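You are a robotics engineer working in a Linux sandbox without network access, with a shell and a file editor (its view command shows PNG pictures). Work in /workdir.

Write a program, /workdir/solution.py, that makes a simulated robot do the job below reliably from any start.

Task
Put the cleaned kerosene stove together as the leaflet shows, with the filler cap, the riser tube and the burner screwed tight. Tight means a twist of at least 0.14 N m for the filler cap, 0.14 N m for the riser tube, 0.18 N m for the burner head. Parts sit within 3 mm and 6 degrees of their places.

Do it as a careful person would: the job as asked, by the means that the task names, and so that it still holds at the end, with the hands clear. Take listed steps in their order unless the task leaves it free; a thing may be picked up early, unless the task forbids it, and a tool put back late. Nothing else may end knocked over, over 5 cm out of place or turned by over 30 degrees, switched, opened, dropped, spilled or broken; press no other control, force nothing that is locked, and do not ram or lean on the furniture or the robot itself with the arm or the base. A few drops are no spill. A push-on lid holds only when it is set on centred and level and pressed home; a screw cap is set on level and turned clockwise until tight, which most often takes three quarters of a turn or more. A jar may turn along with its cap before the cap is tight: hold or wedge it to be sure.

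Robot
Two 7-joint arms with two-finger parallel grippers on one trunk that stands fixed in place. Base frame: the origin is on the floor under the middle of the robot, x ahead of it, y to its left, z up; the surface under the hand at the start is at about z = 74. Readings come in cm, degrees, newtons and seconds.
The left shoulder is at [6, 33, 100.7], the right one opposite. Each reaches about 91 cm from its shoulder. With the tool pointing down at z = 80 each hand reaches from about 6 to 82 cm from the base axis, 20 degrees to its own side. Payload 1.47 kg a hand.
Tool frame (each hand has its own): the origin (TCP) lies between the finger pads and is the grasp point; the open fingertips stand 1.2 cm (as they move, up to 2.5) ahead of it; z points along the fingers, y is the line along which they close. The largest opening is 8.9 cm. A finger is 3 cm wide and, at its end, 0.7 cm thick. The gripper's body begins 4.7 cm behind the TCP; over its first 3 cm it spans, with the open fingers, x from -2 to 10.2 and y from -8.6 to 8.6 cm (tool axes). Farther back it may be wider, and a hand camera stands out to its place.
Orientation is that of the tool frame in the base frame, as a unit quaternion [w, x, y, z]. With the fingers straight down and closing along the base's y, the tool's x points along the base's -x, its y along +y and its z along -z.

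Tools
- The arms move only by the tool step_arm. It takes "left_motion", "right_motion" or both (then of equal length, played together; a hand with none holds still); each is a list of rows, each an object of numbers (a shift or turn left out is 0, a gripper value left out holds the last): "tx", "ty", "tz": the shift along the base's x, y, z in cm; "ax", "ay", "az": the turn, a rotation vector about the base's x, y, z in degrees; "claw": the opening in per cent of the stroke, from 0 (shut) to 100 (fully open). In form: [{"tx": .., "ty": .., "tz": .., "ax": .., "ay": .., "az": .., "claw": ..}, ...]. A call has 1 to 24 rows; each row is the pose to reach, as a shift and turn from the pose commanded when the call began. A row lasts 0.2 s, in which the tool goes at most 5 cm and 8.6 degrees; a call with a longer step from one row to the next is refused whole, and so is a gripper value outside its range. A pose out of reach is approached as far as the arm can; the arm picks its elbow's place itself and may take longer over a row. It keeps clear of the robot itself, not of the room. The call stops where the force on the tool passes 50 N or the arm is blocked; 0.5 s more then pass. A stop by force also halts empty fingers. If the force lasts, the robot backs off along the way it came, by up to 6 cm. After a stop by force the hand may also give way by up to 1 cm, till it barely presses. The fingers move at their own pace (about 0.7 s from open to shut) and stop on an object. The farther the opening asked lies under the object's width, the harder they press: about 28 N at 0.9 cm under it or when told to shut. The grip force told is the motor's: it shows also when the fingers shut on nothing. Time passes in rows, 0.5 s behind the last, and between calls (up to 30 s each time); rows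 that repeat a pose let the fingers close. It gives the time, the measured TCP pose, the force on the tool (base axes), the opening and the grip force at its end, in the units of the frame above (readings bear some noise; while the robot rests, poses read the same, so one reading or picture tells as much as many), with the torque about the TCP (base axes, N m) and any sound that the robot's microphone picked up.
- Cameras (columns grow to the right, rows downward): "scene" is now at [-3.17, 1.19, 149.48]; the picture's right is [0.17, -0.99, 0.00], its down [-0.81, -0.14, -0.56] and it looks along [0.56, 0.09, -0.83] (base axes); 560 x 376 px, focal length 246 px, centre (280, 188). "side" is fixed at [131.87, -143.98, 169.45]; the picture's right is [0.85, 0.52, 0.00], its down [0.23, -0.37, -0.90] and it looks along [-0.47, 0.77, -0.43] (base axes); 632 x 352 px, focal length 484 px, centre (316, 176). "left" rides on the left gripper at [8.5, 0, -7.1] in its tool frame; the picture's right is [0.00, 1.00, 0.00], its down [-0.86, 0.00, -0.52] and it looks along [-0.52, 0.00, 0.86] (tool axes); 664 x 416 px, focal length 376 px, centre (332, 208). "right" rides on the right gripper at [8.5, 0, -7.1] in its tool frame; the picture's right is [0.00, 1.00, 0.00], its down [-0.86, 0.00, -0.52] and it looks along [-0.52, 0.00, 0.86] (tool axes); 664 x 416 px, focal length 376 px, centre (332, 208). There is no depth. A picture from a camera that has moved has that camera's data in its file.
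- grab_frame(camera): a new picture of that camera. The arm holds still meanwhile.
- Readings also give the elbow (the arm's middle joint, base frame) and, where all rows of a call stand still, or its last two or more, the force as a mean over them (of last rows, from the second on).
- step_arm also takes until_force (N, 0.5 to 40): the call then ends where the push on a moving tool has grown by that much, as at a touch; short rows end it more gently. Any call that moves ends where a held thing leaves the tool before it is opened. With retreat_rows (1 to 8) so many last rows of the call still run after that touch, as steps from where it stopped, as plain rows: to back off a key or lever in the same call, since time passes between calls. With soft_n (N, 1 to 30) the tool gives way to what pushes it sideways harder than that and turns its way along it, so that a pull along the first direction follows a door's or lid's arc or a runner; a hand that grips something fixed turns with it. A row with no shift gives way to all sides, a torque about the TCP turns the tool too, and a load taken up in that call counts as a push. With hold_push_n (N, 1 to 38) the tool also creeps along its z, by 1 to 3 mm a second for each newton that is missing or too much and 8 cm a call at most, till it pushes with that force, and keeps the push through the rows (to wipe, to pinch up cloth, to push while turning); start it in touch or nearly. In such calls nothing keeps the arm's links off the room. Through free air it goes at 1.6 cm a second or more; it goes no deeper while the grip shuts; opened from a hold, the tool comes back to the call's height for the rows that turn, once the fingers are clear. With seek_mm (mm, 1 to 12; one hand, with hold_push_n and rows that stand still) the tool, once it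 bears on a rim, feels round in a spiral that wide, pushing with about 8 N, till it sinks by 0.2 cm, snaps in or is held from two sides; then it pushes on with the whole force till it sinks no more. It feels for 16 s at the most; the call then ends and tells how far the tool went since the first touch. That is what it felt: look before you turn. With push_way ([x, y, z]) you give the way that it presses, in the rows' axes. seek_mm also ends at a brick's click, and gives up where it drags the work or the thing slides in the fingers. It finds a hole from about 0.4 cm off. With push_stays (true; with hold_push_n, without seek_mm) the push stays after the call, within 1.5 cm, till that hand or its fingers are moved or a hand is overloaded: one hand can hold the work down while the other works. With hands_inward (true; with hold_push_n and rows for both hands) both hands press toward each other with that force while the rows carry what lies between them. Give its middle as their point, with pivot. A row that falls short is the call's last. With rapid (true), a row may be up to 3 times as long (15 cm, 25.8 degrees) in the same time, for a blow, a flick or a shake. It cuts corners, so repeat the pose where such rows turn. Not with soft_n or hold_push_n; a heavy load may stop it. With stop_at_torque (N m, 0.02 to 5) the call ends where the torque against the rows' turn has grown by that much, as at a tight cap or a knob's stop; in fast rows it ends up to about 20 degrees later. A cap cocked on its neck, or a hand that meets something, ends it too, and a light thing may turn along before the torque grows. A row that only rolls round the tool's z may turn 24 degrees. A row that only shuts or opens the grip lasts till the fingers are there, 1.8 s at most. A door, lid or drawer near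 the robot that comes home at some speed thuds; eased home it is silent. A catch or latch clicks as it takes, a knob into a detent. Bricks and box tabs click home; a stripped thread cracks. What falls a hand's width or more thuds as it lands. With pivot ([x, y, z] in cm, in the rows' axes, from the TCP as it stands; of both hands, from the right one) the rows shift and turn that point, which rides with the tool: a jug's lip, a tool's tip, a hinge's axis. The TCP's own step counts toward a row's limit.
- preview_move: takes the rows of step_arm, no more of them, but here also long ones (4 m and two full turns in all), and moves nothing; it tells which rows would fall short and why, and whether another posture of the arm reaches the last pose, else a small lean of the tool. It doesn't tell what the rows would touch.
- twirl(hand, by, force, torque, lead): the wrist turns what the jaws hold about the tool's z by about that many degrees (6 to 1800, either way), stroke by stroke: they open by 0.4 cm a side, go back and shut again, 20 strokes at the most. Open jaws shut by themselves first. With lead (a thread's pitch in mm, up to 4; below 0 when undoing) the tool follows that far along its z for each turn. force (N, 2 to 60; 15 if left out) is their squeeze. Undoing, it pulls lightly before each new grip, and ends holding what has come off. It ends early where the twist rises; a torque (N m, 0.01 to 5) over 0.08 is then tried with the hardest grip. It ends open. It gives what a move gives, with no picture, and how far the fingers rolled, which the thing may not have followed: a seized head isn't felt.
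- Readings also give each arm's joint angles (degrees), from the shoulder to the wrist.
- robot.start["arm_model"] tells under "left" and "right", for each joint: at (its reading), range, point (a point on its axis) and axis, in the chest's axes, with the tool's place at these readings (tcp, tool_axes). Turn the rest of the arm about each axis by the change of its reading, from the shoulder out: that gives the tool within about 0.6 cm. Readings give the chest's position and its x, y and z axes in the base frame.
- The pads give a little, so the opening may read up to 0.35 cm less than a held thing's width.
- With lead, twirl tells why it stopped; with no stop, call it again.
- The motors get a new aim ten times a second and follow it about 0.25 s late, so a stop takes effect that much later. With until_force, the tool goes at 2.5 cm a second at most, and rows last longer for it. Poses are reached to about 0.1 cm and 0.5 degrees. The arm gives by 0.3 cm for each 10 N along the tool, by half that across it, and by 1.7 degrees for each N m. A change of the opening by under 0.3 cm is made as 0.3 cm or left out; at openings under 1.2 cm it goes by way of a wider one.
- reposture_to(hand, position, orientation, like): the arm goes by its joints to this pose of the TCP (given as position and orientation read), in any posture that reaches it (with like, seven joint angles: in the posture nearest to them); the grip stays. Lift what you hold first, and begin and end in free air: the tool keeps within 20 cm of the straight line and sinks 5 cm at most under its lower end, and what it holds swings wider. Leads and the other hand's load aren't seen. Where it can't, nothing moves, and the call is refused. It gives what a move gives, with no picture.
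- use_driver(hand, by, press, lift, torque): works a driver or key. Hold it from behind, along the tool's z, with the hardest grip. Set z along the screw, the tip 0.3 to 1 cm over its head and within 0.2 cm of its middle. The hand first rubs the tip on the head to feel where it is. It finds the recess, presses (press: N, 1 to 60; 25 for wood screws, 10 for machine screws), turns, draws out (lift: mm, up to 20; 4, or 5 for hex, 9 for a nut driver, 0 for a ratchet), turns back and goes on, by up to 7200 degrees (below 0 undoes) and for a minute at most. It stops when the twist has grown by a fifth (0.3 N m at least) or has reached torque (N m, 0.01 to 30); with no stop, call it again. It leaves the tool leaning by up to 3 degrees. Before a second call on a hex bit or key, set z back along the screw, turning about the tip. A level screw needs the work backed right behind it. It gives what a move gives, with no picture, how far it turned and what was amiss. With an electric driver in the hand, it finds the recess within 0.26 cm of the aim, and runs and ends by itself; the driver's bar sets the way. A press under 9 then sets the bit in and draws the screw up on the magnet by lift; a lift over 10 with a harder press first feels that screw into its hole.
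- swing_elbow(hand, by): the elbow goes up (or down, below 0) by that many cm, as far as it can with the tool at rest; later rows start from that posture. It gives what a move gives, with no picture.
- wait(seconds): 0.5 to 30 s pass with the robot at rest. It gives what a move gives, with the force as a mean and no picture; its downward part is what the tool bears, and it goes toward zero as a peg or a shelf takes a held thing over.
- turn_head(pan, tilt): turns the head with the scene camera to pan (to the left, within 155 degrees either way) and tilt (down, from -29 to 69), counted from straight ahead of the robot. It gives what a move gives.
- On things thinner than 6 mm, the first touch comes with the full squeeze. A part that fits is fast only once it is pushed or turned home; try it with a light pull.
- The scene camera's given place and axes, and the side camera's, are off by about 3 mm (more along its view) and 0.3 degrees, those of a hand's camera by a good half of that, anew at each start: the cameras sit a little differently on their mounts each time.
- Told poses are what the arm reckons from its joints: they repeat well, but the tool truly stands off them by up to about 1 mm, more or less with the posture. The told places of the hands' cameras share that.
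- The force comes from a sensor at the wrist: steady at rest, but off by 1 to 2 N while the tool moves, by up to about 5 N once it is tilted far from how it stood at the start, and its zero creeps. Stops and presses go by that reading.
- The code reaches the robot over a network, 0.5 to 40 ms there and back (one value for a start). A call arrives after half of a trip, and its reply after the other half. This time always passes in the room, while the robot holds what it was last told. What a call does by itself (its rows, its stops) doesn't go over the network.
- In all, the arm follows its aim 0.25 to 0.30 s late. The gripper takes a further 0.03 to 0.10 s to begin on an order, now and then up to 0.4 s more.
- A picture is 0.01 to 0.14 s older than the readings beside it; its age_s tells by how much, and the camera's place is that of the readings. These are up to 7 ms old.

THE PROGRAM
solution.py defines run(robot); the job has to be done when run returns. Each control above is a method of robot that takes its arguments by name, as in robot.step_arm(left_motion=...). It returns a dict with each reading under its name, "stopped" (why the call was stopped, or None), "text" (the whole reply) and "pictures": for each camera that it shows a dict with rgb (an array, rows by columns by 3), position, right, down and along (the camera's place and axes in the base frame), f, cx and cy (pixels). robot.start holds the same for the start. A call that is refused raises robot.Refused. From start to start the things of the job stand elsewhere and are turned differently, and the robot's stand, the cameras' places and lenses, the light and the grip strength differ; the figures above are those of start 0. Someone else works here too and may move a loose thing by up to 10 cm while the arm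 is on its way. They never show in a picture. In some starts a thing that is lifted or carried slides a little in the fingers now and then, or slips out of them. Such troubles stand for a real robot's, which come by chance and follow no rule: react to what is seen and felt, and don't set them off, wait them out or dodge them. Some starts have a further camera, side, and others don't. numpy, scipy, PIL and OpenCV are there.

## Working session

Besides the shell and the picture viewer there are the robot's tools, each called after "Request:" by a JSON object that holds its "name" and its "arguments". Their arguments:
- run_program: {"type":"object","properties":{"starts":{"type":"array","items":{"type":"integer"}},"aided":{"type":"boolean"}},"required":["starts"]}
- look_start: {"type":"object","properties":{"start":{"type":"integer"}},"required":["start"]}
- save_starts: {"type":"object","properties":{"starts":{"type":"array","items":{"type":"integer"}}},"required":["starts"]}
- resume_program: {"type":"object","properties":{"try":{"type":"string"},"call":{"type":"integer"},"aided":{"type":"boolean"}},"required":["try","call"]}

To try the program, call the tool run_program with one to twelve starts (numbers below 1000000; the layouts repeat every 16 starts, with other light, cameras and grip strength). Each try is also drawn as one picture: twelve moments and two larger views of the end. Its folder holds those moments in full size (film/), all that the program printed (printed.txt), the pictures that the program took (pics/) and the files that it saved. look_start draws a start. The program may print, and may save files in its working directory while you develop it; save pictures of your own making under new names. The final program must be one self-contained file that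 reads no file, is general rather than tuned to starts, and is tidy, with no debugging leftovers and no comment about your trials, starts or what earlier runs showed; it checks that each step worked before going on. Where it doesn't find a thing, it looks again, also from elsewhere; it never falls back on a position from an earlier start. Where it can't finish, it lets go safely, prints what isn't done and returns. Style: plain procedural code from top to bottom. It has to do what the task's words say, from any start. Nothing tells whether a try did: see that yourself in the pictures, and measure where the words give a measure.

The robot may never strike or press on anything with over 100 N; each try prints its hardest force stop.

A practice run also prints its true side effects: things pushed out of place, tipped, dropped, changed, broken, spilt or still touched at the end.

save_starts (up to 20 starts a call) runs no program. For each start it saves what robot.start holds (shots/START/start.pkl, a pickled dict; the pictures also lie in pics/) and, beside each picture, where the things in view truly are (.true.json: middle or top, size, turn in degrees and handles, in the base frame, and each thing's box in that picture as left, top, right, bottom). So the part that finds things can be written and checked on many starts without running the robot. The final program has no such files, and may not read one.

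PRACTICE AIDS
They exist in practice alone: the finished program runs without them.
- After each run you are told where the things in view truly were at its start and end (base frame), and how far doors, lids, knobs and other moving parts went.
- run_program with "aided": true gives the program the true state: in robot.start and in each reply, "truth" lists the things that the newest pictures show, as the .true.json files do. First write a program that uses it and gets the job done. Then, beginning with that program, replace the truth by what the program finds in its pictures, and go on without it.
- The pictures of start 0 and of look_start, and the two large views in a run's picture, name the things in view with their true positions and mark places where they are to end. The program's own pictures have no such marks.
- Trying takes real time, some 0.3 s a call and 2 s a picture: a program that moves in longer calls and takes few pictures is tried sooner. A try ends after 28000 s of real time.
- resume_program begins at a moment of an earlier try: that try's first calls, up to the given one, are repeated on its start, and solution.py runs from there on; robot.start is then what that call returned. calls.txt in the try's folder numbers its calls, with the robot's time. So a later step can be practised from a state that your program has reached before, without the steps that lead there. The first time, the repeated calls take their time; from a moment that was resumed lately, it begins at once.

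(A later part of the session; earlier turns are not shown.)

```bash
cd /workdir && cat dev/dl.py dev/dbg.py dev/drop.py; ls runs/039_start1 | head -80; cat tmp/t8.py
```

```text
exec(open('/workdir/dev/data.py').read())
def log(*a): pass
def note(*a): pass
def unpack(v):
    v=dict(v); v['rgb']=cv2.imdecode(v['rgb'],1).astype(np.float32); v['cues']={}; v['fresh']=np.ones_like(v['rgb'][...,0])
    v['hiders']=[(finger_shape(v['gap']),v['tool']),(knuckle_shape(v['gap']),v['tool'])]; return v
class R_: pass
def load(f,pics=True):
    d=pickle.load(open(glob.glob('/workdir/runs/'+f)[0] if f[0]!='/' else f,'rb'))
    POSES.clear(); POSES.update(d['poses']); STATE.update(d['state']); r=R_(); r.start=d['start']; STATE['robot']=r
    name=d['name']; known=[centre_of(l) for l in LEGS if l!=name]
    ts=[t for t in d['truth'] if t['name']==('stove leg' if name in LEGS else name)]
    if name in LEGS: ts=sorted(ts,key=lambda t:-min(np.linalg.norm(k-t['centre']) for k in known))
    d['true']=ts[0] if ts else None
    if not pics: return d
    V=[unpack(v) for v in d['views']]; B=[unpack(v) for v in d['before']]; STATE['overview']=B
    return d,V,B
DROPS=sorted(glob.glob('/workdir/runs/027_*/drop*.pkl'))
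# ---- development only: checkpoints, logging and overlays
import pickle, os, glob, time
np.set_printoptions(precision=2, suppress=True, linewidth=200)
DBG = {'calls': 0, 'views': [], 'n': 0, 'log': open('log.txt', 'w')}
def log(*a): print(*a, file=DBG['log'], flush=True)
def note(name, merit):
    log('  seen', name, round(float(merit), 2), apply(POSES[name], middle(kind(name))).round(2), 'tilt', round(angle(POSES[name][:3, 2], Z), 1), round(heading(POSES[name][:3, 0]), 1) if name not in PROFILES else '')
def _flush():
    for k, v in DBG['views']:
        keep = {a: b for a, b in v.items() if isinstance(a, str) and a not in ('hiders', 'fresh', 'cues')}
        keep['rgb'] = cv2.imencode('.png', np.clip(v['rgb'] + .5, 0, 255).astype(np.uint8))[1]
        poses = dict(POSES)
        for h in HANDS:
            if STATE[h]['load'] and h == v['hand']: poses[STATE[h]['load']] = v['tool'] @ STATE[h]['grip']
        pickle.dump((keep, poses, v.get('load')), open('v%03d.pkl' % k, 'wb'))
    DBG['views'] = []
_call, _look = call, look
def call(control, **a):
    _flush()
    DBG['calls'] += 1
    try:
        return _call(control, **a)
    except STATE['robot'].Refused as e:
        DBG['calls'] -= 1; log('   REFUSED', control, str(e)[:150])
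        if control == 'reposture_to':
            h = a['hand']; s = told_pose(h); R = Rotation.from_quat(np.roll(a['orientation'], -1)).as_matrix()
            why = STATE['robot'].preview_move(**{h + '_motion': [row(a['position'] - s[:3, 3], rotvec(R @ s[:3, :3].T))]})['text']
            log('      from', reading(h, 'joint angles').round(), 'to', np.round(a['like']), np.round(a['position'], 1), R[:, 2], why[:260])
        control = None; raise
    finally:
        if control:
            r = STATE['now']
            h = a.get('hand') or ('left' if 'left_motion' in a else 'right')
            opts = {k: v for k, v in a.items() if k not in ('hand', 'left_motion', 'right_motion', 'position', 'orientation', 'like', 'push_way')}
            log('%d %s %s %s p%s f%s m%s g%.2f/%.0f %s' % (DBG['calls'], control[:4], h[0], opts or '', reading(h, 'position'), reading(h, 'force').round(1), reading(h, 'wrist_torque'), gap(h), reading(h, 'grasp_force'), (r['stopped'] or '')[:90]), *([reading(h, 'joint angles').round(), 'asked', np.round(a['like'])] if 'like' in a and np.abs(reading(h, 'joint angles') - a['like']).max() > 15 else []))
            if 'seek_mm' in a or 'sound' in r['text'] or 'heard' in r['text']: log('     TEXT', [l for l in r['text'].split('\n') if not l.startswith(('left_', 'right_', 'chest', 'head', 'time'))])
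def look(hand):
    _flush()
    v = _look(hand); DBG['calls'] += 1; v['gap'] = gap(hand); v['load'] = STATE[hand]['load']
    DBG['views'].append((DBG['calls'], v)); log(DBG['calls'], 'look', hand)
    return v
def checkpoint(label):
    _flush()
    log('== checkpoint', label, 'call', DBG['calls'], 't', STATE['now']['time_s'], time.strftime('%H:%M:%S'))
    pickle.dump(({k: v for k, v in STATE.items() if k not in ('robot', 'now', 'overview')}, POSES, DBG['calls'], {k: STATE['robot'].start[k] for k in ('arm_model', 'chest position')}), open('cp_%s.pkl' % label.replace(' ', '_'), 'wb'))
def begin(robot, cp):
    STATE.update(robot=robot, now=robot.start)
    s, p, DBG['calls'], st = pickle.load(open(glob.glob('/workdir/runs/' + cp)[0], 'rb'))
    STATE.update(s); POSES.update(p)
    for k in st: robot.start.setdefault(k, st[k])
_run = run
def run(robot):
    try: _run(robot)
    finally: _flush()
_roll = roll_tool
def roll_tool(hand, degrees, pace, **o):
    try: return _roll(hand, degrees, pace, **o)
    except STATE['robot'].Refused: return _roll(hand, degrees, 8.4, **o)
# ---- development only: lets parts fall on purpose, to try the recovery
import random
DROP = {}
TRUE_NAME = lambda n: 'stove leg' if n in LEGS else n
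def _fall(hand, phase):
    name = STATE[hand]['load']
    if not name or DROP.get(name) != phase: return
    DROP[name] = None
    STATE['fallen'][name] = [POSES[name]], tool(hand) @ STATE[hand]['grip']; STATE['lost'].add(name); STATE[hand]['load'] = None
    log('DROP', name, phase, apply(STATE['fallen'][name][1], middle(kind(name))))
    play(hand, [row(opening=gap(hand) + 1.6)] * 7)
    raise Trouble('the %s slipped out of the fingers' % name)
_take, _jump, _in_hand, _lower, _locate, _look2 = take, jump, in_hand, lower, locate, look
def take(name, plan):
    _take(name, plan); _fall(plan['hand'], 'lift')
def jump(hand, T, q, *a):
    if not a and DROP.get(STATE[hand]['load']) == 'carry' and distance(tool(hand), T)[0] > 8:
        q0 = reading(hand, 'joint angles'); m = q0 + (q - q0) * random.uniform(0.3, 0.85)
        if _jump(hand, forward(hand, m)[0], m): _fall(hand, 'carry')
    return _jump(hand, T, q, *a)
def in_hand(hand, view):
    s = _in_hand(hand, view)
    if random.random() < 0.6: _fall(hand, 'hover')
    return s
def lower(hand, *a):
    _fall(hand, 'hover'); _fall(hand, 'carry')
    return _lower(hand, *a)
TRUTH = {}
class _Spy:
    def __init__(s, r): s.r = r
    def __getattr__(s, k): return getattr(s.r, k)
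    def grab_frame(s, **a):
        r = s.r.grab_frame(**a)
        for t in r.get('truth') or []:
            TRUTH[t['name'], tuple(np.round(np.array(t['centre']) / 1.5)) if t['name'] == 'stove leg' else 0] = t
        return r
_recover = recover
def recover(name):
    TRUTH.clear()
    try: _recover(name)
    finally:
        T = POSES[name]; c = centre_of(name); known = [centre_of(l) for l in LEGS if l != name]
        ts = [t for t in TRUTH.values() if t['name'] == TRUE_NAME(name) and (name not in LEGS or min(np.linalg.norm(k - t['centre']) for k in known) > 1)]
        log('LOCATED', name, name not in STATE['lost'], c, round(angle(T[:3, 2], Z)), 'true', [(t['centre'], t['tilt'], round(float(np.linalg.norm(c - t['centre'])), 1)) for t in ts])
def _pack(v):
    d = {a: b for a, b in v.items() if isinstance(a, str) and a not in ('hiders', 'fresh', 'cues')}
    d['rgb'] = cv2.imencode('.png', np.clip(v['rgb'] + .5, 0, 255).astype(np.uint8))[1]
    return d
def locate(name, views, spot):
    pickle.dump({'name': name, 'views': [_pack(v) for v in views], 'before': [_pack(v) for v in STATE['overview']] if len(views) > 2 else [], 'spot': spot,
                 'poses': dict(POSES), 'truth': list(TRUTH.values()), 'fallen': STATE['fallen'][name],
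                 'state': {k: v for k, v in STATE.items() if k not in ('robot', 'now', 'overview')},
                 'start': {k: STATE['robot'].start[k] for k in ('arm_model', 'chest position')}}, open('drop%04d.pkl' % DBG['calls'], 'wb'))
    T, m = _locate(name, views, spot)
    log('  locate', len(views), apply(T, middle(kind(name))).round(1), round(float(m), 2))
    return T, m
NEEDS = {'spirit cup': ['riser tube'], 'burner head': ['riser tube'], 'flame ring': ['burner head'], 'flame cap': ['burner head'], 'pan ring': list(LEGS)}
_persist, _run2 = persist, run
def persist(step, *a, tries=7):
    if step is not mount: return _persist(step, *a, tries=tries)
    if any(n not in STATE['mounted'] for n in NEEDS.get(a[0], [])): log('SKIPPED', a[0]); return None
    try: t = _persist(step, *a, tries=8)
    except Exception:
        import traceback; log(traceback.format_exc()); t = 'crash'
    if t: log('FAILED', a[0], t); _persist(free_hands, tries=2)
    return None
def run(robot):
    random.seed(str(robot.start['left_position']) + str(robot.start['pictures']['left']['rgb'].sum()))
    for name in ORDER:
        if random.random() < {'pan ring': 1, 'riser tube': 0.4, 'burner head': 0.5}.get(name, 0.6):
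            DROP[name] = random.choice(['lift', 'carry', 'hover', 'hover'])
    log('DROPS', DROP)
    _run2(_Spy(robot))
calls.txt
cp_done_filler_cap.pkl
cp_done_first_leg.pkl
cp_done_pump_plunger.pkl
cp_done_riser_tube.pkl
cp_done_second_leg.pkl
cp_done_spirit_cup.pkl
cp_put_filler_cap.pkl
cp_put_first_leg.pkl
cp_put_pump_plunger.pkl
cp_put_riser_tube.pkl
cp_put_second_leg.pkl
cp_put_spirit_cup.pkl
cp_surveyed.pkl
drop0196.pkl
drop0200.pkl
drop0238.pkl
drop0399.pkl
drop0403.pkl
drop0444.pkl
drop0489.pkl
drop0495.pkl
drop0501.pkl
drop0529.pkl
drop0557.pkl
drop0585.pkl
drop0591.pkl
drop0597.pkl
drop0625.pkl
drop0630.pkl
drop0636.pkl
drop0671.pkl
drop0699.pkl
drop0793.pkl
drop0799.pkl
drop0805.pkl
drop0846.pkl
drop0854.pkl
drop0946.pkl
drop0951.pkl
drop0955.pkl
drop0996.pkl
drop1001.pkl
drop1005.pkl
film
film.png
log.txt
pics
printed.txt
solution.py
v005.pkl
v008.pkl
v011.pkl
v014.pkl
v017.pkl
v020.pkl
v023.pkl
v026.pkl
v028.pkl
v030.pkl
v033.pkl
v040.pkl
v042.pkl
v044.pkl
v046.pkl
v049.pkl
v055.pkl
v057.pkl
v066.pkl
v072.pkl
v074.pkl
v1001.pkl
v1003.pkl
v1005.pkl
v1007.pkl
v1009.pkl
v1011.pkl
v1013.pkl
v1017.pkl
v1019.pkl
exec(open('/workdir/dev/dl.py').read())
for k in sys.argv[1:]:
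    d=load('027_start%s/drop%s.pkl'%tuple(k.split(':')),False); name=d['name']; t=d['true']
    found=pickle.load(open('tmp/loc_%s.pkl'%k,'rb'))
    T=min(found,key=lambda f:np.linalg.norm(apply(f[0],middle('leg'))-t['centre'])-f[1])[0]
    POSES[name]=T
    trees={h:surroundings(h,name) for h in HANDS}
    ch=[(h,i) for h in HANDS for i in range(len(grasps(name)))]
    takes=options(name,T,ch,trees); puts=options(name,rest_on_seat(name),ch,trees,[0.8])
    print(k,name,apply(T,middle('leg')),T[:3,2],T[:3,1],'low',apply(T,POINTS['leg'])[:,2].min())
    print('  takes',[(h[0],i,grasps(name)[i][0],round(w[0][0],2)) for (h,i),w in takes.items()])
    print('  puts',[(h[0],i,round(w[0][0],2)) for (h,i),w in puts.items()])
    for i,(a,G,w) in enumerate(grasps(name)):
        if w>0.6 and angle((T@G)[:3,2],-Z)<82: print('   ',i,a,'tilt',round(angle((T@G)[:3,2],-Z)),'clr',round(clearance(T@G,w+0.6,trees['left'].data),2),'camera up',round((T@G)[2,0],2),[posture(h,T@G) is not None for h in HANDS])
```

```bash
cd /workdir && grep -n -E "DROP|LOCATED|locate|guess|TROUBLE|FAILED|push|seen" runs/039_start1/log.txt | tail -90 | cut -c1-220
```

```text
1444:   guess True [26.14 52.23 73.58] [-0.01 -1.   -0.04] 0.21 0.35
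1445:   guess True [26.13 51.61 73.56] [-0.01 -1.   -0.04] 0.21 0.35
1446:   guess False [15.38  4.14 73.33] [-0.02 -1.   -0.02] 0.15 0.31
1447:   guess False [24.65 -9.88 73.5 ] [ 0.06 -1.    0.07] 0.08 0.29
1448:   guess False [16.08  7.71 73.94] [ 0.11 -0.99  0.11] 0.1 0.34
1449:   guess False [16.22  6.   74.15] [ 0.09 -0.99  0.09] 0.1 0.33
1450:   guess False [18.03  4.82 76.79] [ 0.11 -0.99  0.11] 0.1 0.3
1451:   guess False [18.02  6.65 76.78] [ 0.14 -0.98  0.15] 0.1 0.31
1452:   guess False [16.09  9.38 74.08] [ 0.1  -0.99  0.09] 0.1 0.33
1453:   guess False [17.95  8.93 76.29] [ 0.09 -0.99  0.14] 0.2 0.31
1454:  locate 12 [26.2 54.8 73.8] 0.31
1459:   guess True [26.26 54.75 73.96] [0.01 1.   0.02] 0.23 0.42
1460:   guess True [26.21 53.58 73.77] [0.01 1.   0.02] 0.22 0.39
1461:   guess True [25.89 50.52 73.15] [-0.01 -1.   -0.02] 0.22 0.39
1462:   guess True [25.86 48.06 73.11] [-0.01 -1.   -0.02] 0.22 0.38
1463:   guess True [25.87 48.78 73.13] [-0.01 -1.   -0.02] 0.22 0.38
1464:   guess False [23.23 52.41 72.5 ] [-0.  1. -0.] 0.25 0.45
1465:   guess False [25.63 51.02 75.06] [-0.   -1.   -0.01] 0.25 0.42
1466:   guess False [25.67 52.98 75.16] [0.01 1.   0.02] 0.23 0.45
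1467:   guess False [23.26 53.07 72.48] [-0. -1. -0.] 0.26 0.46
1468:   guess False [25.61 54.83 75.12] [-0.  1.  0.] 0.22 0.45
1469:   guess False [23.25 51.04 72.49] [-0. -1. -0.] 0.25 0.47
1470:   guess False [23.3  54.95 72.55] [0.01 1.   0.01] 0.22 0.44
1471:   guess False [22.72 52.8  74.14] [0. 1. 0.] 0.23 0.41
1472:  locate 14 [23.3 53.1 72.5] 0.35
1477:LOCATED third leg True [23.26 53.07 72.48] 90 true [([44.2, 11.0, 74.2], 90, 47.0)]
1482:  seen third leg 0.38 [23.37 53.07 72.81] tilt 90.2 179.7
1485:push left [22.77 56.43 76.81] [ 0.01  0.   -1.  ] [ 1.04 -5.91  0.  ]
1520:   guess True [18.    5.11 74.65] [ 0.04 -1.    0.05] 0.19 0.47
1521:   guess True [18.03  4.67 74.65] [ 0.03 -1.    0.05] 0.2 0.47
1522:   guess True [14.46 17.05 75.33] [0.02 1.   0.03] 0.2 0.35
1523:   guess True [17.09  4.88 76.66] [-0.05 -1.    0.03] 0.11 0.33
1524:   guess True [21.42 19.64 75.86] [-0.03 -1.   -0.05] 0.17 0.38
1525:   guess False [18.73 65.06 78.39] [-0.64  0.66 -0.38] 0.07 0.58
1526:   guess False [13.76 66.21 77.51] [ 0.62 -0.68  0.39] 0.07 0.47
1527:   guess False [13.58 66.54 77.4 ] [-0.61  0.69 -0.39] 0.07 0.51
1528:   guess False [16.61 66.04 77.73] [-0.73  0.59 -0.35] 0.09 0.57
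1529:   guess False [14.74 63.68 79.72] [-0.65  0.66 -0.37] 0.09 0.39
1530:   guess False [16.52 66.11 76.57] [-0.64  0.66 -0.39] 0.05 0.39
1531:   guess False [14.87 64.71 78.  ] [-0.62  0.68 -0.4 ] 0.06 0.49
1532:   guess False [16.04 68.53 76.58] [ 0.63 -0.68  0.38] 0.06 0.55
1533:  locate 10 [18.   4.7 74.7] 0.33
1539:   guess True [14.36 13.95 75.37] [0.01 1.   0.02] 0.29 0.34
1540:   guess True [14.47 17.26 75.53] [0.03 1.   0.05] 0.28 0.33
1541:   guess True [26.17 -4.83 73.28] [-0.   -1.   -0.01] 0.26 0.32
1542:   guess True [17.45  3.81 73.62] [ 0.01 -1.    0.01] 0.29 0.43
1543:   guess True [17.46  5.49 73.63] [ 0.02 -1.    0.03] 0.29 0.43
1544:   guess False [15.5  62.2  79.03] [-0.66  0.65 -0.38] 0.08 0.43
1545:   guess False [13.62 66.51 77.23] [ 0.6  -0.69  0.4 ] 0.08 0.6
1546:   guess False [ 5.31 53.2  83.26] [-0.87  0.35 -0.34] 0.22 0.48
1547:   guess False [15.72 63.94 79.09] [-0.61  0.69 -0.39] 0.06 0.48
1548:   guess False [15.45 68.1  76.61] [-0.69  0.63 -0.36] 0.12 0.44
1549:   guess False [ 7.44 51.19 79.46] [-0.86  0.33 -0.4 ] 0.18 0.55
1550:   guess False [14.46 64.   77.87] [-0.6   0.69 -0.4 ] 0.07 0.57
1551:   guess False [15.01 65.36 78.11] [-0.59  0.7  -0.4 ] 0.07 0.49
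1552:  locate 12 [17.5  3.8 73.6] 0.38
1557:   guess True [26.2  -4.86 73.39] [ 0. -1.  0.] 0.29 0.38
1558:   guess True [26.19 -3.2  73.36] [-0.01 -1.   -0.02] 0.3 0.36
1559:   guess True [26.17 -8.8  73.29] [ 0. -1. -0.] 0.28 0.34
1560:   guess True [26.14 -9.45 73.2 ] [-0.   -1.   -0.01] 0.28 0.32
1561:   guess True [25.15 30.15 76.53] [ 0.01 -1.    0.01] 0.21 0.37
1562:   guess False [16.14 66.21 77.45] [-0.68  0.64 -0.37] 0.08 0.58
1563:   guess False [16.98 65.29 77.95] [-0.71  0.6  -0.36] 0.09 0.59
1564:   guess False [19.81 63.11 79.79] [-0.64  0.67 -0.38] 0.08 0.52
1565:   guess False [14.59 65.66 78.66] [-0.63  0.69 -0.35] 0.09 0.41
1566:   guess False [16.92 66.19 78.11] [-0.64  0.67 -0.38] 0.08 0.54
1567:   guess False [14.88 65.03 79.04] [-0.63  0.68 -0.38] 0.06 0.52
1568:   guess False [15.17 65.22 79.24] [-0.58  0.73 -0.35] 0.11 0.45
1569:   guess False [18.02 65.4  78.72] [-0.64  0.67 -0.39] 0.09 0.31
1570:  locate 14 [26.2 -4.9 73.4] 0.37
1575:LOCATED third leg True [26.2  -4.86 73.39] 90 true [([44.2, 11.0, 74.2], 90, 24.0)]
1580:  seen third leg 0.43 [ 37.44 -12.59  76.15] tilt 89.5 85.2
1587:  seen third leg 0.44 [ 26.41 -20.03  74.12] tilt 89.9 0.1
1592:  seen third leg 0.31 [ 26.45 -20.36  74.15] tilt 90.5 -0.2
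1605:TROUBLE the fingers missed the third leg
1611:  seen third leg 0.38 [ 27.3  -20.97  74.75] tilt 89.8 0.1
1616:  seen third leg 0.42 [ 27.39 -20.95  75.  ] tilt 90.0 0.1
1630:TROUBLE the fingers missed the third leg
1637:  seen third leg 0.41 [ 27.34 -20.85  74.85] tilt 89.8 0.1
1651:TROUBLE the fingers missed the third leg
1658:  seen third leg 0.44 [ 27.34 -20.65  74.89] tilt 89.8 0.1
1672:TROUBLE the fingers missed the third leg
1679:  seen third leg 0.4 [ 27.37 -20.53  74.88] tilt 89.7 0.1
1693:TROUBLE the fingers missed the third leg
1700:  seen third leg 0.43 [ 27.38 -20.41  75.04] tilt 90.0 0.2
1714:TROUBLE the fingers missed the third leg
1721:  seen third leg 0.5 [ 24.78 -31.16  76.24] tilt 90.0 -170.4
1726:  seen third leg 0.39 [ 25.23 -30.94  76.24] tilt 90.0 162.7
1741:TROUBLE the fingers missed the third leg
1742:FAILED third leg the fingers missed the third leg
```

```bash
cd /workdir && grep -n -E "DROP|LOCATED|locate|guess|TROUBLE|FAILED|push|seen" runs/039_start8/log.txt | awk '/DROP .* leg/{c++} {print}' | tail -130 | head -75 | cut -c1-220
```

```text
2191:   guess True [24.19 60.48 76.29] [-0.  1.  0.] 0.19 0.39
2192:   guess True [24.32 58.71 76.35] [-0.  1.  0.] 0.19 0.4
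2193:   guess True [24.44 48.86 76.38] [-0. -1. -0.] 0.17 0.36
2194:   guess True [26.05 47.8  73.36] [ 0. -1. -0.] 0.2 0.4
2195:   guess False [ 7.93 73.31 75.64] [-0.79  0.51 -0.34] 0.07 -0.01
2196:   guess False [ 9.29 76.91 76.46] [ 0.77 -0.5   0.38] 0.1 0.44
2197:   guess False [ 9.16 76.5  76.52] [-0.77  0.51 -0.38] 0.1 0.56
2198:   guess False [ 8.91 72.49 75.74] [-0.77  0.52 -0.37] 0.09 0.53
2199:   guess False [11.84 74.75 77.78] [-0.78  0.49 -0.39] 0.09 0.51
2200:   guess False [10.74 71.57 76.61] [-0.75  0.53 -0.39] 0.06 0.22
2201:   guess False [ 9.1  72.91 75.8 ] [ 0.77 -0.53  0.36] 0.06 0.51
2202:   guess False [24.06 62.45 74.86] [-0.  1.  0.] 0.25 0.43
2203:  locate 14 [24.1 62.5 74.9] 0.33
2208:LOCATED first leg True [24.06 62.45 74.86] 90 true [([40.5, 35.3, 77.6], 105, 31.9)]
2213:  seen first leg 0.51 [35.33 70.93 75.05] tilt 90.1 -90.0
2218:  seen first leg 0.45 [26.44 61.74 74.24] tilt 90.0 0.4
2223:  seen first leg 0.54 [24.88 50.79 76.24] tilt 90.0 7.0
2228:  seen first leg 0.42 [24.73 50.51 76.24] tilt 90.0 -166.7
2240:TROUBLE the fingers missed the first leg
2246:  seen first leg 0.4 [24.69 50.14 76.24] tilt 90.0 10.2
2258:TROUBLE the fingers missed the first leg
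2264:  seen first leg 0.41 [25.17 49.87 76.78] tilt 89.9 169.2
2269:  seen first leg 0.4 [24.73 49.73 76.24] tilt 90.0 -15.6
2274:  seen first leg 0.41 [25.17 49.38 76.76] tilt 90.2 -167.9
2279:  seen first leg 0.46 [24.78 49.55 76.24] tilt 90.0 4.7
2291:TROUBLE the fingers missed the first leg
2297:  seen first leg 0.32 [25.23 49.6  76.29] tilt 89.9 0.7
2300:push left [23.33 60.36 77.02] [ 0.   -0.01 -1.  ] [ 1.04 -5.91  0.  ]
2335:   guess True [22.87 60.37 74.89] [0. 1. 0.] 0.4 0.42
2336:   guess True [22.76 55.92 73.59] [0.   1.   0.01] 0.3 0.41
2337:   guess True [22.77 53.87 73.49] [0.   1.   0.01] 0.29 0.39
2338:   guess True [22.84 51.14 73.21] [0. 1. 0.] 0.27 0.36
2339:   guess True [23.27 62.69 74.49] [-0.1   0.98  0.2 ] 0.26 0.28
2340:   guess False [11.54 43.33 80.73] [0.09 0.68 0.73] 0.15 0.56
2341:   guess False [ 8.08 46.77 82.9 ] [0.07 0.67 0.74] 0.17 0.57
2342:   guess False [11.96 44.36 82.02] [0.1  0.68 0.73] 0.13 0.51
2343:   guess False [11.55 45.33 82.61] [0.14 0.67 0.73] 0.12 0.56
2344:   guess False [12.17 46.01 83.76] [0.09 0.68 0.73] 0.14 0.52
2345:   guess False [11.65 42.35 79.84] [0.11 0.68 0.73] 0.09 0.44
2346:   guess False [ 7.64 45.38 81.44] [-0.12 -0.65 -0.75] 0.19 0.47
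2347:   guess False [11.52 43.1  80.59] [-0.13 -0.67 -0.73] 0.15 0.49
2348:  locate 10 [22.9 60.4 74.9] 0.44
2354:   guess True [22.91 59.73 74.95] [0. 1. 0.] 0.38 0.42
2355:   guess True [22.9  55.95 74.92] [-0.  1.  0.] 0.34 0.41
2356:   guess True [22.79 53.82 74.6 ] [0.   1.   0.01] 0.23 0.4
2357:   guess True [25.89 51.62 73.08] [-0. -1. -0.] 0.32 0.39
2358:   guess True [25.89 50.23 73.08] [-0. -1. -0.] 0.31 0.4
2359:   guess False [23.51 60.46 72.5 ] [0. 1. 0.] 0.42 0.43
2360:   guess False [25.63 59.06 75.27] [0. 1. 0.] 0.44 0.45
2361:   guess False [23.55 58.86 72.46] [0. 1. 0.] 0.46 0.49
2362:   guess False [23.53 56.94 72.47] [0. 1. 0.] 0.4 0.47
2363:   guess False [23.49 57.38 72.5 ] [-0. -1. -0.] 0.39 0.42
2364:   guess False [26.47 60.71 75.63] [-0.  1.  0.] 0.36 0.43
2365:   guess False [25.61 60.23 75.29] [0. 1. 0.] 0.46 0.51
2366:   guess False [25.62 56.85 75.27] [0. 1. 0.] 0.38 0.5
2367:  locate 12 [25.6 60.2 75.3] 0.48
2372:   guess True [22.91 59.97 74.96] [-0.  1.  0.] 0.37 0.48
2373:   guess True [22.91 55.98 74.95] [-0.  1.  0.] 0.34 0.46
2374:   guess True [25.84 49.44 73.01] [-0. -1. -0.] 0.32 0.48
2375:   guess True [22.91 53.85 74.94] [-0.  1.  0.] 0.34 0.45
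2376:   guess True [25.91 51.71 73.11] [ 0. -1. -0.] 0.31 0.45
2377:   guess False [25.63 58.78 75.29] [0. 1. 0.] 0.39 0.55
2378:   guess False [25.64 62.94 75.31] [0.   1.   0.01] 0.39 0.56
2379:   guess False [25.64 60.2  75.29] [0.   1.   0.01] 0.39 0.54
2380:   guess False [23.48 60.15 72.52] [0. 1. 0.] 0.38 0.51
2381:   guess False [23.48 61.66 72.51] [-0.  1.  0.] 0.38 0.51
2382:   guess False [23.48 58.82 72.51] [0. 1. 0.] 0.38 0.52
2383:   guess False [25.63 58.68 75.28] [-0. -1. -0.] 0.37 0.51
2384:   guess False [23.47 57.09 72.52] [0. 1. 0.] 0.37 0.51
2385:  locate 14 [25.6 62.9 75.3] 0.46
2390:LOCATED first leg True [25.64 62.94 75.31] 90 true [([40.5, 35.3, 77.6], 105, 31.5)]
2395:  seen first leg 0.41 [25.81 63.08 75.68] tilt 89.7 -0.6
2398:push left [23.89 73.55 76.92] [-0. -0. -1.] [ 1.04 -5.91  0.  ]
2433:   guess True [23.08 62.12 75.18] [0. 1. 0.] 0.32 0.38
2434:   guess True [14.34  3.71 74.93] [0.03 1.   0.03] 0.16 0.36
```

```bash
cd /workdir && grep -n -E "DROP|LOCATED|locate|guess|TROUBLE|FAILED|push|seen" runs/039_start1/log.txt | awk -F: '$1>1380 && $1<1446' | cut -c1-220; echo; grep -n -E "DROP|LOCATED|locate |TROUBLE|FAILED|push " runs/039_start8/log.txt | cut -c1-200 | tail -60; cat src/30_fit.py
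```

```text
1392:TROUBLE the third leg slipped out of the fingers
1422:   guess True [14.97 56.12 76.3 ] [ 0.54 -0.84  0.01] 0.07 0.23
1423:   guess True [15.94 54.02 74.23] [ 0.53 -0.83  0.17] 0.17 0.39
1424:   guess True [18.08 50.66 74.18] [ 0.54 -0.83  0.17] 0.12 0.37
1425:   guess True [17.87 50.93 74.11] [ 0.54 -0.83  0.16] 0.1 0.38
1426:   guess True [ 20.49 -40.94  74.52] [0.27 0.94 0.2 ] 0.07 0.37
1427:   guess False [ 24.49 -14.02  73.9 ] [ 0.05 -1.    0.06] 0.15 0.3
1428:   guess False [ 24.35 -12.77  73.79] [-0.   -1.   -0.01] 0.15 0.3
1429:   guess False [ 24.38 -12.13  73.68] [ 0.05 -1.    0.06] 0.15 0.29
1430:   guess False [ 26.94 -13.63  77.49] [ 0.  1. -0.] 0.16 0.31
1431:   guess False [ 24.7  -16.85  73.71] [ 0.02 -1.    0.03] 0.11 0.3
1432:   guess False [ 26.89 -13.6   77.46] [ 0.01 -1.    0.01] 0.14 0.3
1433:   guess False [ 25.09 -15.    74.5 ] [0.01 1.   0.01] 0.15 0.29
1434:   guess False [ 26.21 -10.92  76.4 ] [-0.06  1.   -0.07] 0.13 0.3
1435:  locate 10 [15.9 54.  74.2] 0.28
1441:   guess True [26.23 54.76 73.84] [0.02 1.   0.04] 0.23 0.35
1442:   guess True [24.85 54.22 76.26] [0.   1.   0.01] 0.22 0.33
1443:   guess True [26.1  48.44 73.48] [-0.01 -1.   -0.03] 0.22 0.34
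1444:   guess True [26.14 52.23 73.58] [-0.01 -1.   -0.04] 0.21 0.35
1445:   guess True [26.13 51.61 73.56] [-0.01 -1.   -0.04] 0.21 0.35

1409:  locate 12 [25.6 62.3 72.8] 0.37
1427:  locate 14 [25.8 62.3 73. ] 0.41
1428:LOCATED first leg True [25.79 62.3  72.98] 90 true [([40.5, 35.3, 77.6], 105, 31.1)]
1436:push left [23.77 74.06 77.15] [-0.01  0.   -1.  ] [ 1.04 -5.91  0.  ]
1484:  locate 10 [27.4 62.3 74. ] 0.31
1503:  locate 12 [22.9 62.  75. ] 0.35
1521:  locate 14 [25.7 50.9 72.9] 0.39
1526:LOCATED first leg True [25.66 50.93 72.85] 90 true [([40.5, 35.3, 77.6], 105, 22.1)]
1539:push left [24.61 56.17 77.7 ] [-0.07  0.03 -1.  ] [ 1.04 -5.91  0.  ]
1587:  locate 10 [24.1 39.9 76.1] 0.35
1607:  locate 12 [24.2 59.4 76.1] 0.44
1625:  locate 14 [24.1 40.7 76.1] 0.37
1630:LOCATED first leg True [24.14 40.72 76.06] 90 true [([40.5, 35.3, 77.6], 105, 17.3)]
1643:push left [23.01 41.41 77.42] [-0.19 -0.04 -0.98] [ 1.04 -5.91  0.  ]
1693:  locate 10 [ 9.5 50.3 80.3] 0.42
1712:  locate 12 [24.8 60.6 76. ] 0.4
1730:  locate 14 [24.8 56.2 76. ] 0.37
1735:LOCATED first leg True [24.84 56.25 76.04] 90 true [([40.5, 35.3, 77.6], 105, 26.2)]
1748:push left [23.94 67.93 77.21] [ 0.  0. -1.] [ 1.04 -5.91  0.  ]
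1755:TROUBLE the first leg could not be taken in a way that suits its place
1797:  locate 10 [22.9 61.4 73.3] 0.44
1816:  locate 12 [22.9 62.5 74.9] 0.45
1834:  locate 14 [22.8 61.8 73.2] 0.46
1839:LOCATED first leg True [22.83 61.84 73.21] 90 true [([40.5, 35.3, 77.6], 105, 32.2)]
1847:push left [22.75 62.78 77.08] [ 0.01  0.05 -1.  ] [ 1.04 -5.91  0.  ]
1895:  locate 10 [26.  62.5 74.2] 0.4
1914:  locate 12 [26.  62.6 73.6] 0.35
1915:LOCATED first leg True [26.01 62.56 73.56] 91 true [([40.5, 35.3, 77.6], 105, 31.1)]
1923:push left [21.99 69.85 77.04] [-0.03 -0.03 -1.  ] [ 3.  -5.2  0. ]
1971:  locate 10 [34.6 74.1 73.5] 0.52
1990:  locate 12 [26.1 62.4 73.2] 0.37
2008:  locate 14 [38.5 74.  73.1] 0.44
2013:LOCATED first leg True [38.48 74.02 73.1 ] 90 true [([40.5, 35.3, 77.6], 105, 39.0)]
2021:push left [38.38 74.   77.52] [ 0.03  0.05 -1.  ] [ 1.04 -5.91  0.  ]
2068:  locate 10 [24.2 61.6 76. ] 0.48
2087:  locate 12 [24.2 60.2 76.1] 0.41
2105:  locate 14 [22.9 61.9 75. ] 0.41
2110:LOCATED first leg True [22.94 61.86 75.  ] 90 true [([40.5, 35.3, 77.6], 105, 31.9)]
2118:push left [22.04 65.85 76.94] [ 0.02 -0.01 -1.  ] [ 1.04 -5.91  0.  ]
2166:  locate 10 [ 7.6 43.2 79.6] 0.3
2185:  locate 12 [23.7 50.  72. ] 0.38
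2203:  locate 14 [24.1 62.5 74.9] 0.33
2208:LOCATED first leg True [24.06 62.45 74.86] 90 true [([40.5, 35.3, 77.6], 105, 31.9)]
2240:TROUBLE the fingers missed the first leg
2258:TROUBLE the fingers missed the first leg
2291:TROUBLE the fingers missed the first leg
2300:push left [23.33 60.36 77.02] [ 0.   -0.01 -1.  ] [ 1.04 -5.91  0.  ]
2348:  locate 10 [22.9 60.4 74.9] 0.44
2367:  locate 12 [25.6 60.2 75.3] 0.48
2385:  locate 14 [25.6 62.9 75.3] 0.46
2390:LOCATED first leg True [25.64 62.94 75.31] 90 true [([40.5, 35.3, 77.6], 105, 31.5)]
2398:push left [23.89 73.55 76.92] [-0. -0. -1.] [ 1.04 -5.91  0.  ]
2446:  locate 10 [16.1 75.2 77.9] 0.46
2465:  locate 12 [36.7 78.1 78.6] 0.49
2483:  locate 14 [34.4 73.  71.7] 0.42
2488:LOCATED first leg True [34.41 73.04 71.72] 90 true [([40.5, 35.3, 77.6], 105, 38.7)]
2510:TROUBLE the fingers missed the first leg
2528:TROUBLE the fingers missed the first leg
2546:TROUBLE the fingers missed the first leg
2547:FAILED first leg the fingers missed the first leg
# ------------------------------------------------------- fitting shapes to edges
# A view is a picture with its camera's pose 'T', with the shapes that may hide something
# in it, 'hiders', as (mesh, pose) pairs, and with a mask of the pixels whose edges count, 'fresh'.


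def project(view, points):
    """Pixels and depths of points."""
    c = (np.asarray(points, float) - view['T'][:3, 3]) @ view['T'][:3, :3]
    depth = np.maximum(c[..., 2], 0.5)
    return view['f'] * c[..., :2] / depth[..., None] + view['centre'], depth


def rays(view, pixels):
    d = (np.asarray(pixels, float) - view['centre']) / view['f']
    return np.concatenate([d, np.ones_like(d[..., :1])], -1) @ view['T'][:3, :3].T


def on_level(view, pixels, z):
    """Where the rays through pixels meet the height z."""
    d, eye = rays(view, pixels), view['T'][:3, 3]
    return eye + d * ((z - eye[2]) / np.minimum(d[..., 2:], -1e-3))


def inside(view, pixels, margin=2):
    h, w = view['rgb'].shape[:2]
    return ((pixels >= margin) & (pixels <= np.array([w, h]) - 1 - margin)).all(-1)


def sample(image, pixels):
    u = np.asarray(pixels, np.float32)
    flat = u.reshape(len(u), -1, 2)
    out = cv2.remap(image, flat, None, cv2.INTER_LINEAR, borderMode=cv2.BORDER_REPLICATE)
    return out.reshape(u.shape[:-1] + image.shape[2:])


def facing(view, shape, T):
    eye = apply(np.linalg.inv(T), view['T'][:3, 3])
    return ((eye - shape['V'][shape['F'][:, 0]]) * shape['N']).sum(1) > 0


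def covered(view, shapes, pixels, depth):
    """Which of the pixels show one of the shapes nearer than the given depth."""
    hit = np.zeros(len(pixels), bool)
    for shape, T in shapes if len(pixels) else ():
        u, d = project(view, apply(T, shape['V']))
        F = shape['F'][facing(view, shape, T)]
        F = F[(u[F].max(1) > pixels.min(0)).all(1) & (u[F].min(1) < pixels.max(0)).all(1) & (d[F].min(1) > 0.5)]
        corners = np.dstack([u[F], np.ones(F.shape)])
        solid = np.abs(np.linalg.det(corners)) > 1e-4
        if solid.any():
            to_weights = np.linalg.inv(corners[solid]).transpose(2, 1, 0).astype(np.float32)
            weights = np.c_[pixels, np.ones(len(pixels))].astype(np.float32) @ to_weights
            i, j = np.nonzero(weights.min(0) > -1e-4)
            nearness = (weights[:, i, j].T / d[F[solid]][j]).sum(1)
            hit[i[nearness * np.broadcast_to(depth, hit.shape)[i] > 1]] = True
    return hit


def outline(view, shape, T, spacing=3.0, rim=False):
    """Points on the shape's visible edges, or on its silhouette alone (rim).

    Returns their own coordinates, their pixels, the outward normals, and which lie on a contour.
    """
    front = facing(view, shape, T)
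    E = shape['E']
    contour = front[E[:, 2]] != front[E[:, 3]]
    use = contour | (shape['sharp'] & front[E[:, 2]] & (not rim))
    E, contour = E[use], contour[use]
    E = np.where(front[E[:, 2:3]], E, E[:, [1, 0, 3, 2]])
    u, _ = project(view, apply(T, shape['V']))
    along = u[E[:, 1]] - u[E[:, 0]]
    length = np.linalg.norm(along, axis=1) + 1e-9
    ends = np.cumsum(length)
    at = np.arange(spacing / 2, ends[-1], max(spacing, ends[-1] / 1500))
    k = np.searchsorted(ends, at)
    back = ((ends[k] - at) / length[k])[:, None]
    own = shape['V'][E[k, 0]] * back + shape['V'][E[k, 1]] * (1 - back)
    normal = along[k, ::-1] * [-1, 1] / length[k, None]
    pixels, depth = project(view, apply(T, own))
    seen = inside(view, pixels, 3)
    seen[seen] = ~covered(view, [(shape, T)], (pixels + 0.3 * normal * contour[k, None])[seen], depth[seen] - 0.12)
    if rim:
        seen[seen] = ~covered(view, [(shape, T)], (pixels + 1.5 * normal)[seen], 1e3)
    for side in (-2, 2):
        seen[seen] = ~covered(view, view['hiders'], (pixels + side * normal)[seen], depth[seen])
    return own[seen], pixels[seen], normal[seen], contour[k][seen]


def edge_peaks(view, pixels, normal, reach):
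    """Offsets and strengths (0 to 1) of the picture's edges across each point."""
    s = np.arange(-reach - 1, reach + 1.01, 0.5)
    line = pixels[:, None] + normal[:, None] * s[:, None]
    side = normal[:, None, ::-1] * [-1, 1]
    strip = sum(sample(view['rgb'], line + k * side) for k in (-1, 0, 1)) / 3
    step = strip[:, 2:] - strip[:, :-2]
    grey = step.mean(2, keepdims=True)
    slope = np.sqrt(grey[..., 0] ** 2 + ((step - grey) ** 2).sum(2))
    a, b, c = slope[:, :-2], slope[:, 1:-1], slope[:, 2:]
    peak = (b > a) & (b >= c)
    offset = s[2:-2] + np.where(peak, 0.25 * (a - c) / np.minimum(a - 2 * b + c, -1e-6), 0)
    contrast = (b / (3.0 + 0.05 * strip[:, 2:-2].mean(2))) ** 2
    return offset, peak * sample(view['fresh'], line[:, 2:-2]) * contrast / (1 + contrast) * np.sqrt(b / (b.max(1, keepdims=True) + 1e-6))


def fit(shape, T, views, spread, reach=(6, 3, 2), prior=None, rim=False):
    """Moves the shape (if None, each view's own) onto the edges in the views.

    spread says how far it may be from the prior pose: cm along and degrees about
    that pose's own axes. Returns the pose and the share of its edges that are seen.
    """
    prior = T if prior is None else prior
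    stiffness = np.diag(1 / np.r_[spread[:3], np.radians(spread[3:])] ** 2)
    support = 0.0
    for far in reach:
        found = []
        for view in views:
            own, pixels, normal, contour = outline(view, shape or view['shape'], T, rim=rim)
            if len(own):
                found.append((view, own, pixels, normal, np.where(contour, 1, 0.5), *edge_peaks(view, pixels, normal, far)))
        if not found:
            return T, 0.0
        for width in np.geomspace(far * 0.6, max(far * 0.2, 0.6), 6):
            away = np.r_[(T[:3, 3] - prior[:3, 3]) @ prior[:3, :3], np.radians(rotvec(prior[:3, :3].T @ T[:3, :3]))]
            A, b, agree, total = stiffness.copy(), -stiffness @ away, 0.0, 0.0
            for view, own, pixels, normal, weight, offset, strength in found:
                P = apply(T, own)
                u, depth = project(view, P)
                miss = offset - ((u - pixels) * normal).sum(1)[:, None]
                w = strength * np.exp(-0.5 * (miss / width) ** 2)
                mass = w.sum(1)
                g = np.c_[view['f'] * normal, -((u - view['centre']) * normal).sum(1)] / depth[:, None]
                g = g @ view['T'][:3, :3].T
                J = np.c_[g @ prior[:3, :3], np.cross(P - T[:3, 3], g) @ prior[:3, :3]]
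                trust = 0.2 * weight / (mass + 0.25)
                A += J.T @ (J * (trust * mass)[:, None])
                b += J.T @ (trust * (w * miss).sum(1))
                agree, total = agree + weight @ w.max(1), total + weight.sum()
            d = np.linalg.solve(A, b)
            T = frame(cv2.Rodrigues(prior[:3, :3] @ d[3:])[0] @ T[:3, :3], T[:3, 3] + prior[:3, :3] @ d[:3])
            support = agree / max(total, 20)
    return T, support
```

```bash
cd /workdir && cat src/20_shapes.py src/45_camera.py; cat dev/data.py; ls runs/*/drop*.pkl | wc -l
```

```text
# -------------------------------------------------------------------- shapes
# A part's origin is the middle of its foot and its z points up as it is mounted.

TABLE = 74.0
PLATE = 0.8
LEGS = ('first leg', 'second leg', 'third leg')

PROFILES = {
    'filler cap': [(0.69, 0), (1.42, 0), (1.42, 1.4), (0.9, 1.52), (0, 1.6), (0, 1.3), (0.69, 1.3)],
    'pump plunger': [(0, 0), (0.69, 0), (0.69, 0.85), (0.27, 0.85), (0.27, 2.57), (0.4, 2.57), (0.68, 2.97),
                     (0.68, 3.96), (1.13, 3.96), (1.13, 4.57), (0.27, 4.57), (0.27, 5.57), (0.78, 5.57),
                     (1.19, 5.87), (1.19, 7.0), (0.76, 7.27), (0, 7.28)],
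    'riser tube': [(0.55, 0), (1.32, 0), (1.32, 1.8), (0.68, 2.2), (0.68, 3.0), (1.07, 3.19), (1.07, 3.4),
                   (0.37, 3.4), (0.37, 4.54), (0.27, 4.69), (0, 4.69), (0, 1.2), (0.55, 1.2)],
    'spirit cup': [(0.45, 0), (2.69, 0), (2.69, 1.2), (2.5, 1.2), (2.5, 0.16), (0.45, 0.16)],
    'burner head': [(0.4, 0), (1.29, 0), (1.29, 0.4), (0.9, 0.72), (0.9, 1.35), (1.7, 2.1), (1.7, 3.2), (2.68, 3.2),
                    (2.68, 3.5), (2.09, 3.5), (2.09, 4.68), (1.89, 4.9), (1.25, 4.9), (1.12, 4.75), (1.12, 3.65),
                    (0, 3.65), (0, 1.0), (0.4, 1.0)],
    'flame ring': [(2.2, 0), (2.49, 0), (2.49, 1.8), (2.2, 1.8)],
    'flame cap': [(0, 0), (1.0, 0), (1.0, 0.7), (1.48, 0.7), (1.69, 1.0), (1.18, 1.23), (1.18, 2.07), (0.94, 2.23),
                  (0, 2.31)],
    'pan ring': [(6.19, 0), (8.89, 0), (8.89, 0.98), (8.39, 0.98), (8.29, 0.72), (6.8, 0.72), (6.7, 0.98), (6.19, 0.98)],
    'tank body': [(0, 0), (7.4, 0), (7.4, 0.6), (8.36, 1.08), (8.36, 4.19), (7.7, 5.08), (5.6, 6.6), (2.8, 7.45), (0, 7.7)],
}

# Places in the tank's frame, whose x points the way of the pump tube.
FILLER_NECK = turn(Z, 120) @ shift(6.0, 0, 7.3)
CENTRE_NECK = shift(0, 0, 8.3)
PUMP_MOUTH = shift(9.2, 0, 9.92) @ turn(Y, 40)
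SOCKETS = [turn(Z, a) @ shift(9.3, 0, 5.05) @ turn(Z, 180) for a in (60, 180, 300)]
RACK_SLOTS = [shift(0, y, PLATE) @ turn(Y, 1.4) for y in (-5.5, 0, 5.5)]


def neck(radius, T):
    return lathe([(0, -1.6), (radius, -1.6), (radius, 0), (0.49, 0), (0.49, 0.86), (0.39, 1.0), (0, 1.0)], T, 24)


def socket(T):
    outer = [(-0.83, -0.6), (1.0, -0.6), (1.0, 0.6), (-0.83, 0.6)]
    inner = [(-0.53, -0.28), (0.53, -0.28), (0.53, 0.28), (-0.53, 0.28)]
    V = [(x, y, z) for ring, z in ((outer, -3.97), (outer, 0), (inner, 0), (inner, -3.97)) for x, y in ring]
    F = []
    for a in range(4):
        for k in range(4):
            b, m = (a + 1) % 4, (k + 1) % 4
            F += [(4 * a + k, 4 * a + m, 4 * b + m), (4 * a + k, 4 * b + m, 4 * b + k)]
    return apply(T, V), np.array(F)


def leg_solids():
    """The bar, the arm that bears the pan ring (along x) and the horn above it."""
    return [prism(points, -0.24, 0.24) for points in (
        [(-0.3, 0), (0.3, 0), (0.49, 0.6), (0.49, 17.67), (-0.49, 17.67), (-0.49, 0.6)],
        [(0.49, 16.5), (3.99, 17.2), (3.99, 17.67), (0.49, 17.67)],
        [(-0.49, 17.67), (0.1, 17.67), (0.1, 18.2), (-0.32, 19.08), (-0.49, 19.08)])]


SOLIDS = {name: [lathe(profile, n=30 if np.max(profile) < 8 else 66)] for name, profile in PROFILES.items()}
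SOLIDS['tank fittings'] = [neck(1.31, CENTRE_NECK), neck(1.21, FILLER_NECK), *map(socket, SOCKETS),
                           lathe([(0, -5), (1.07, -5), (1.07, 0), (0.8, 0), (0.8, -4), (0, -4)], PUMP_MOUTH, 24)]
SOLIDS['tank'] = SOLIDS['tank body'] + SOLIDS['tank fittings']
SOLIDS['leg'] = leg_solids()
SOLIDS['filler hole'] = [lathe([(0, 0), (0.69, 0), (0, 0.02)])]
SOLIDS['rack blocks'] = [box(-1.59, 1.59, -7.48, 7.48, PLATE, 3.8), box(7.2, 10.8, -12.8, -9.2, PLATE, 3.8)]
SOLIDS['rack'] = SOLIDS['rack blocks'] + [box(-4.95, 12.95, -14.95, 8.95, 0, PLATE)]
SOLIDS['board'] = [box(-17, 17, -12.5, 12.5, 0, PLATE), box(3.5, 4.5, -9, 9, PLATE, 1.6), box(10.5, 11.5, -7, 7, PLATE, 1.6)]
SHAPES = {name: mesh(*solids) for name, solids in SOLIDS.items()}
POINTS = {name: surface(shape, 0.35 if np.ptp(shape['V']) < 10 or name == 'leg' else 0.6) for name, shape in SHAPES.items()}
PLATES = {'board': ((-17, -12.5), (17, 12.5)), 'rack': ((-4.95, -14.95), (12.95, 8.95))}


def kind(name):
    return 'leg' if name in LEGS else name


def fingertip(opening):
    """How far the fingertips stand ahead of the TCP; the linkage swings them on an arc."""
    return np.sqrt(5.5 ** 2 - (opening / 2 - 0.95) ** 2) - 3.0


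def rounded(half, z0, z1):
    c = 0.21
    return [(-half, z0), (half, z0), (half, z1 - c), (half - c, z1), (c - half, z1), (-half, z1 - c)]


def finger_shape(opening):
    tip, y, solids = fingertip(opening), opening / 2, []
    for s in (-1, 1):
        solids += [prism(rounded(1.47, tip - 3.8, tip - 0.128), s * y, s * (y + 0.204)),
                   prism(rounded(1.544, tip - 3.9, tip), s * (y + 0.205), s * (y + 0.696)),
                   box(-0.733, 0.733, s * (y + 0.697), s * (y + 1.396), tip - 3.9, tip - 1.112)]
    return mesh(*solids)


def knuckle_shape(opening):
    tip, y = fingertip(opening), opening / 2
    return mesh(*[box(-1.6, 1.6, s * (y + 0.3), s * (y + 3.2), tip - 7, tip - 3.5) for s in (-1, 1)])


def hand_boxes(opening):
    """Boxes (low corner, high corner) in the tool frame that hold the hand; the first two are the fingertips."""
    tip, y = fingertip(opening), opening / 2
    pairs = [((-1.55, y, tip - 4), (1.55, y + 0.7, tip)), ((-0.8, y, tip - 4), (0.8, y + 1.4, tip - 1.1)),
             ((-1.6, y, tip - 6), (1.6, y + 2.7, tip - 3.1))]
    boxes = [b for lo, hi in pairs for b in ((lo, hi), ((lo[0], -hi[1], lo[2]), (hi[0], -lo[1], hi[2])))]
    wide = max(y + 4.2, 5.6)
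    return np.array(boxes + [((-2, -wide, -11), (2, wide, -4.7)), ((-3.9, -4.5, -16), (3.9, 4.5, -7.7)),
                             ((0, -2.6, -11), (10.3, 2.6, -5.6)), ((-4.8, -4.8, -28), (4.8, 4.8, -15))])

# ------------------------------------------------------------------- cameras

TOLD_MOUNT = {'left': frame(CAMERA_AXES, (8.53, 0, -7.12)), 'right': frame(CAMERA_AXES, (8.53, 0, -6.95))}


def look(hand):
    """Takes a picture with the hand's camera."""
    picture = STATE['robot'].grab_frame(camera=hand)['pictures'][hand]
    axes = Rotation.from_matrix(np.array([picture['right'], picture['down'], picture['along']]).T).as_matrix()
    T = frame(axes, picture['position']) @ np.linalg.inv(TOLD_MOUNT[hand])
    STATE[hand]['bias'] = T @ np.linalg.inv(told_pose(hand))
    rgb = cv2.GaussianBlur(picture['rgb'].astype(np.float32), (0, 0), 0.6)
    hiders = [(finger_shape(gap(hand)), T), (knuckle_shape(gap(hand)), T)]
    if STATE[hand]['load']:
        hiders.append((SHAPES[kind(STATE[hand]['load'])], T @ STATE[hand]['grip']))
    return {'rgb': rgb, 'T': T @ STATE[hand]['mount'], 'f': picture['f'], 'tool': T, 'hand': hand, 'gap': gap(hand),
            'hiders': hiders, 'centre': np.array([picture['cx'], picture['cy']]) - 0.5, 'fresh': np.ones_like(rgb[..., 0]), 'cues': {}}


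def calibrate(hand, views):
    """Finds how the camera sits on its mount from the fingers' outlines at several openings."""
    seen = [{**view, 'T': TOLD_MOUNT[hand], 'hiders': [(view['hiders'][1][0], np.eye(4))], 'shape': view['hiders'][0][0]} for view in views]
    centre = shift(TOLD_MOUNT[hand][:3, 3])
    for view in seen:
        view['shape'] = {**view['shape'], 'V': view['shape']['V'] - centre[:3, 3]}
    tries = [fit(None, centre @ shift(dx, 0, dz), seen, [0.25] * 3 + [0.17] * 3, (12, 7, 4, 2, 2), centre, True)
             for dx, dz in ((0, 0), (0.25, 0.25), (-0.25, -0.25))]
    T, support = max(tries, key=lambda t: t[1])
    STATE[hand]['mount'] = centre @ np.linalg.inv(T) @ TOLD_MOUNT[hand]
    for view in views:
        view['T'] = view['tool'] @ STATE[hand]['mount']
    return support


def camera_pose(hand, target, azimuth, slant, range_):
    """The tool pose that puts the camera range_ from the target, on the azimuth's side and slant from above it."""
    R = rot(Z, azimuth) @ rot(Y, slant - 31.1) @ rot(X, 180)
    eye = np.asarray(target, float) - R @ CAMERA_AXES[:, 2] * range_
    return frame(R, eye - R @ TOLD_MOUNT[hand][:3, 3])

import sys; sys.path.insert(0,'/workdir/dev')
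import numpy as np, cv2, pickle, glob, json, time
from vz import sheet
np.set_printoptions(precision=2,suppress=True,linewidth=170)
for f in sorted(glob.glob('/workdir/src/*.py')): exec(compile(open(f).read(),f,'exec'))
def survey_views(s):
    f=sorted(glob.glob(f'/workdir/runs/009_start{s}/views.pkl')+glob.glob(f'/workdir/runs/010_start{s}/views.pkl'))[0]
    V=pickle.load(open(f,'rb'))
    if isinstance(V,tuple): V=V[0]
    for v in V: v['rgb']=v['rgb'].astype(np.float32); v['cues']={}; v['fresh']=np.ones_like(v['rgb'][...,0])
    return V
def true_things(s):
    th={}
    for f in sorted(glob.glob(f'/workdir/shots/{s%16}/pics/*.true.json')):
        for t in json.load(open(f))['things']: th[(t['name'],tuple(t['centre']))]=t
    return list(th.values())
def overlay(view,items,c=None,half=None,scale=3,gamma=0.7,spacing=3):
    pts=[outline({**view,'hiders':view['hiders']+[o for o in items if o[1] is not T and len(o[0]['V'])>100 and view.get('mutual')]},s,T,spacing) for s,T in items]
    allp=np.vstack([p[1] for p in pts]+[np.zeros((0,2))])
    if len(allp)==0: allp=np.array([[332,208.]])
    if c is None: c=(allp.min(0)+allp.max(0))/2
    if half is None: half=(allp.max(0)-allp.min(0))/2+10
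    half=np.ones(2)*half
    if scale>20: scale=scale/(2*half.max())
    M=np.array([[scale,0,scale*(half[0]-c[0])],[0,scale,scale*(half[1]-c[1])]])
    im=cv2.warpAffine(view['rgb'].astype(np.float32),M,(int(2*half[0]*scale),int(2*half[1]*scale)),flags=cv2.INTER_CUBIC)
    im=(255*(np.clip(im,0,255)/255.)**gamma).astype(np.uint8)
    for own,u,n,con in pts:
        for q,cc in zip(u@M[:,:2].T+M[:,2],con):
            cv2.circle(im,(int(q[0]*16),int(q[1]*16)),12,(0,255,0) if cc else (255,0,255),-1,cv2.LINE_AA,4)
    return im
319
```

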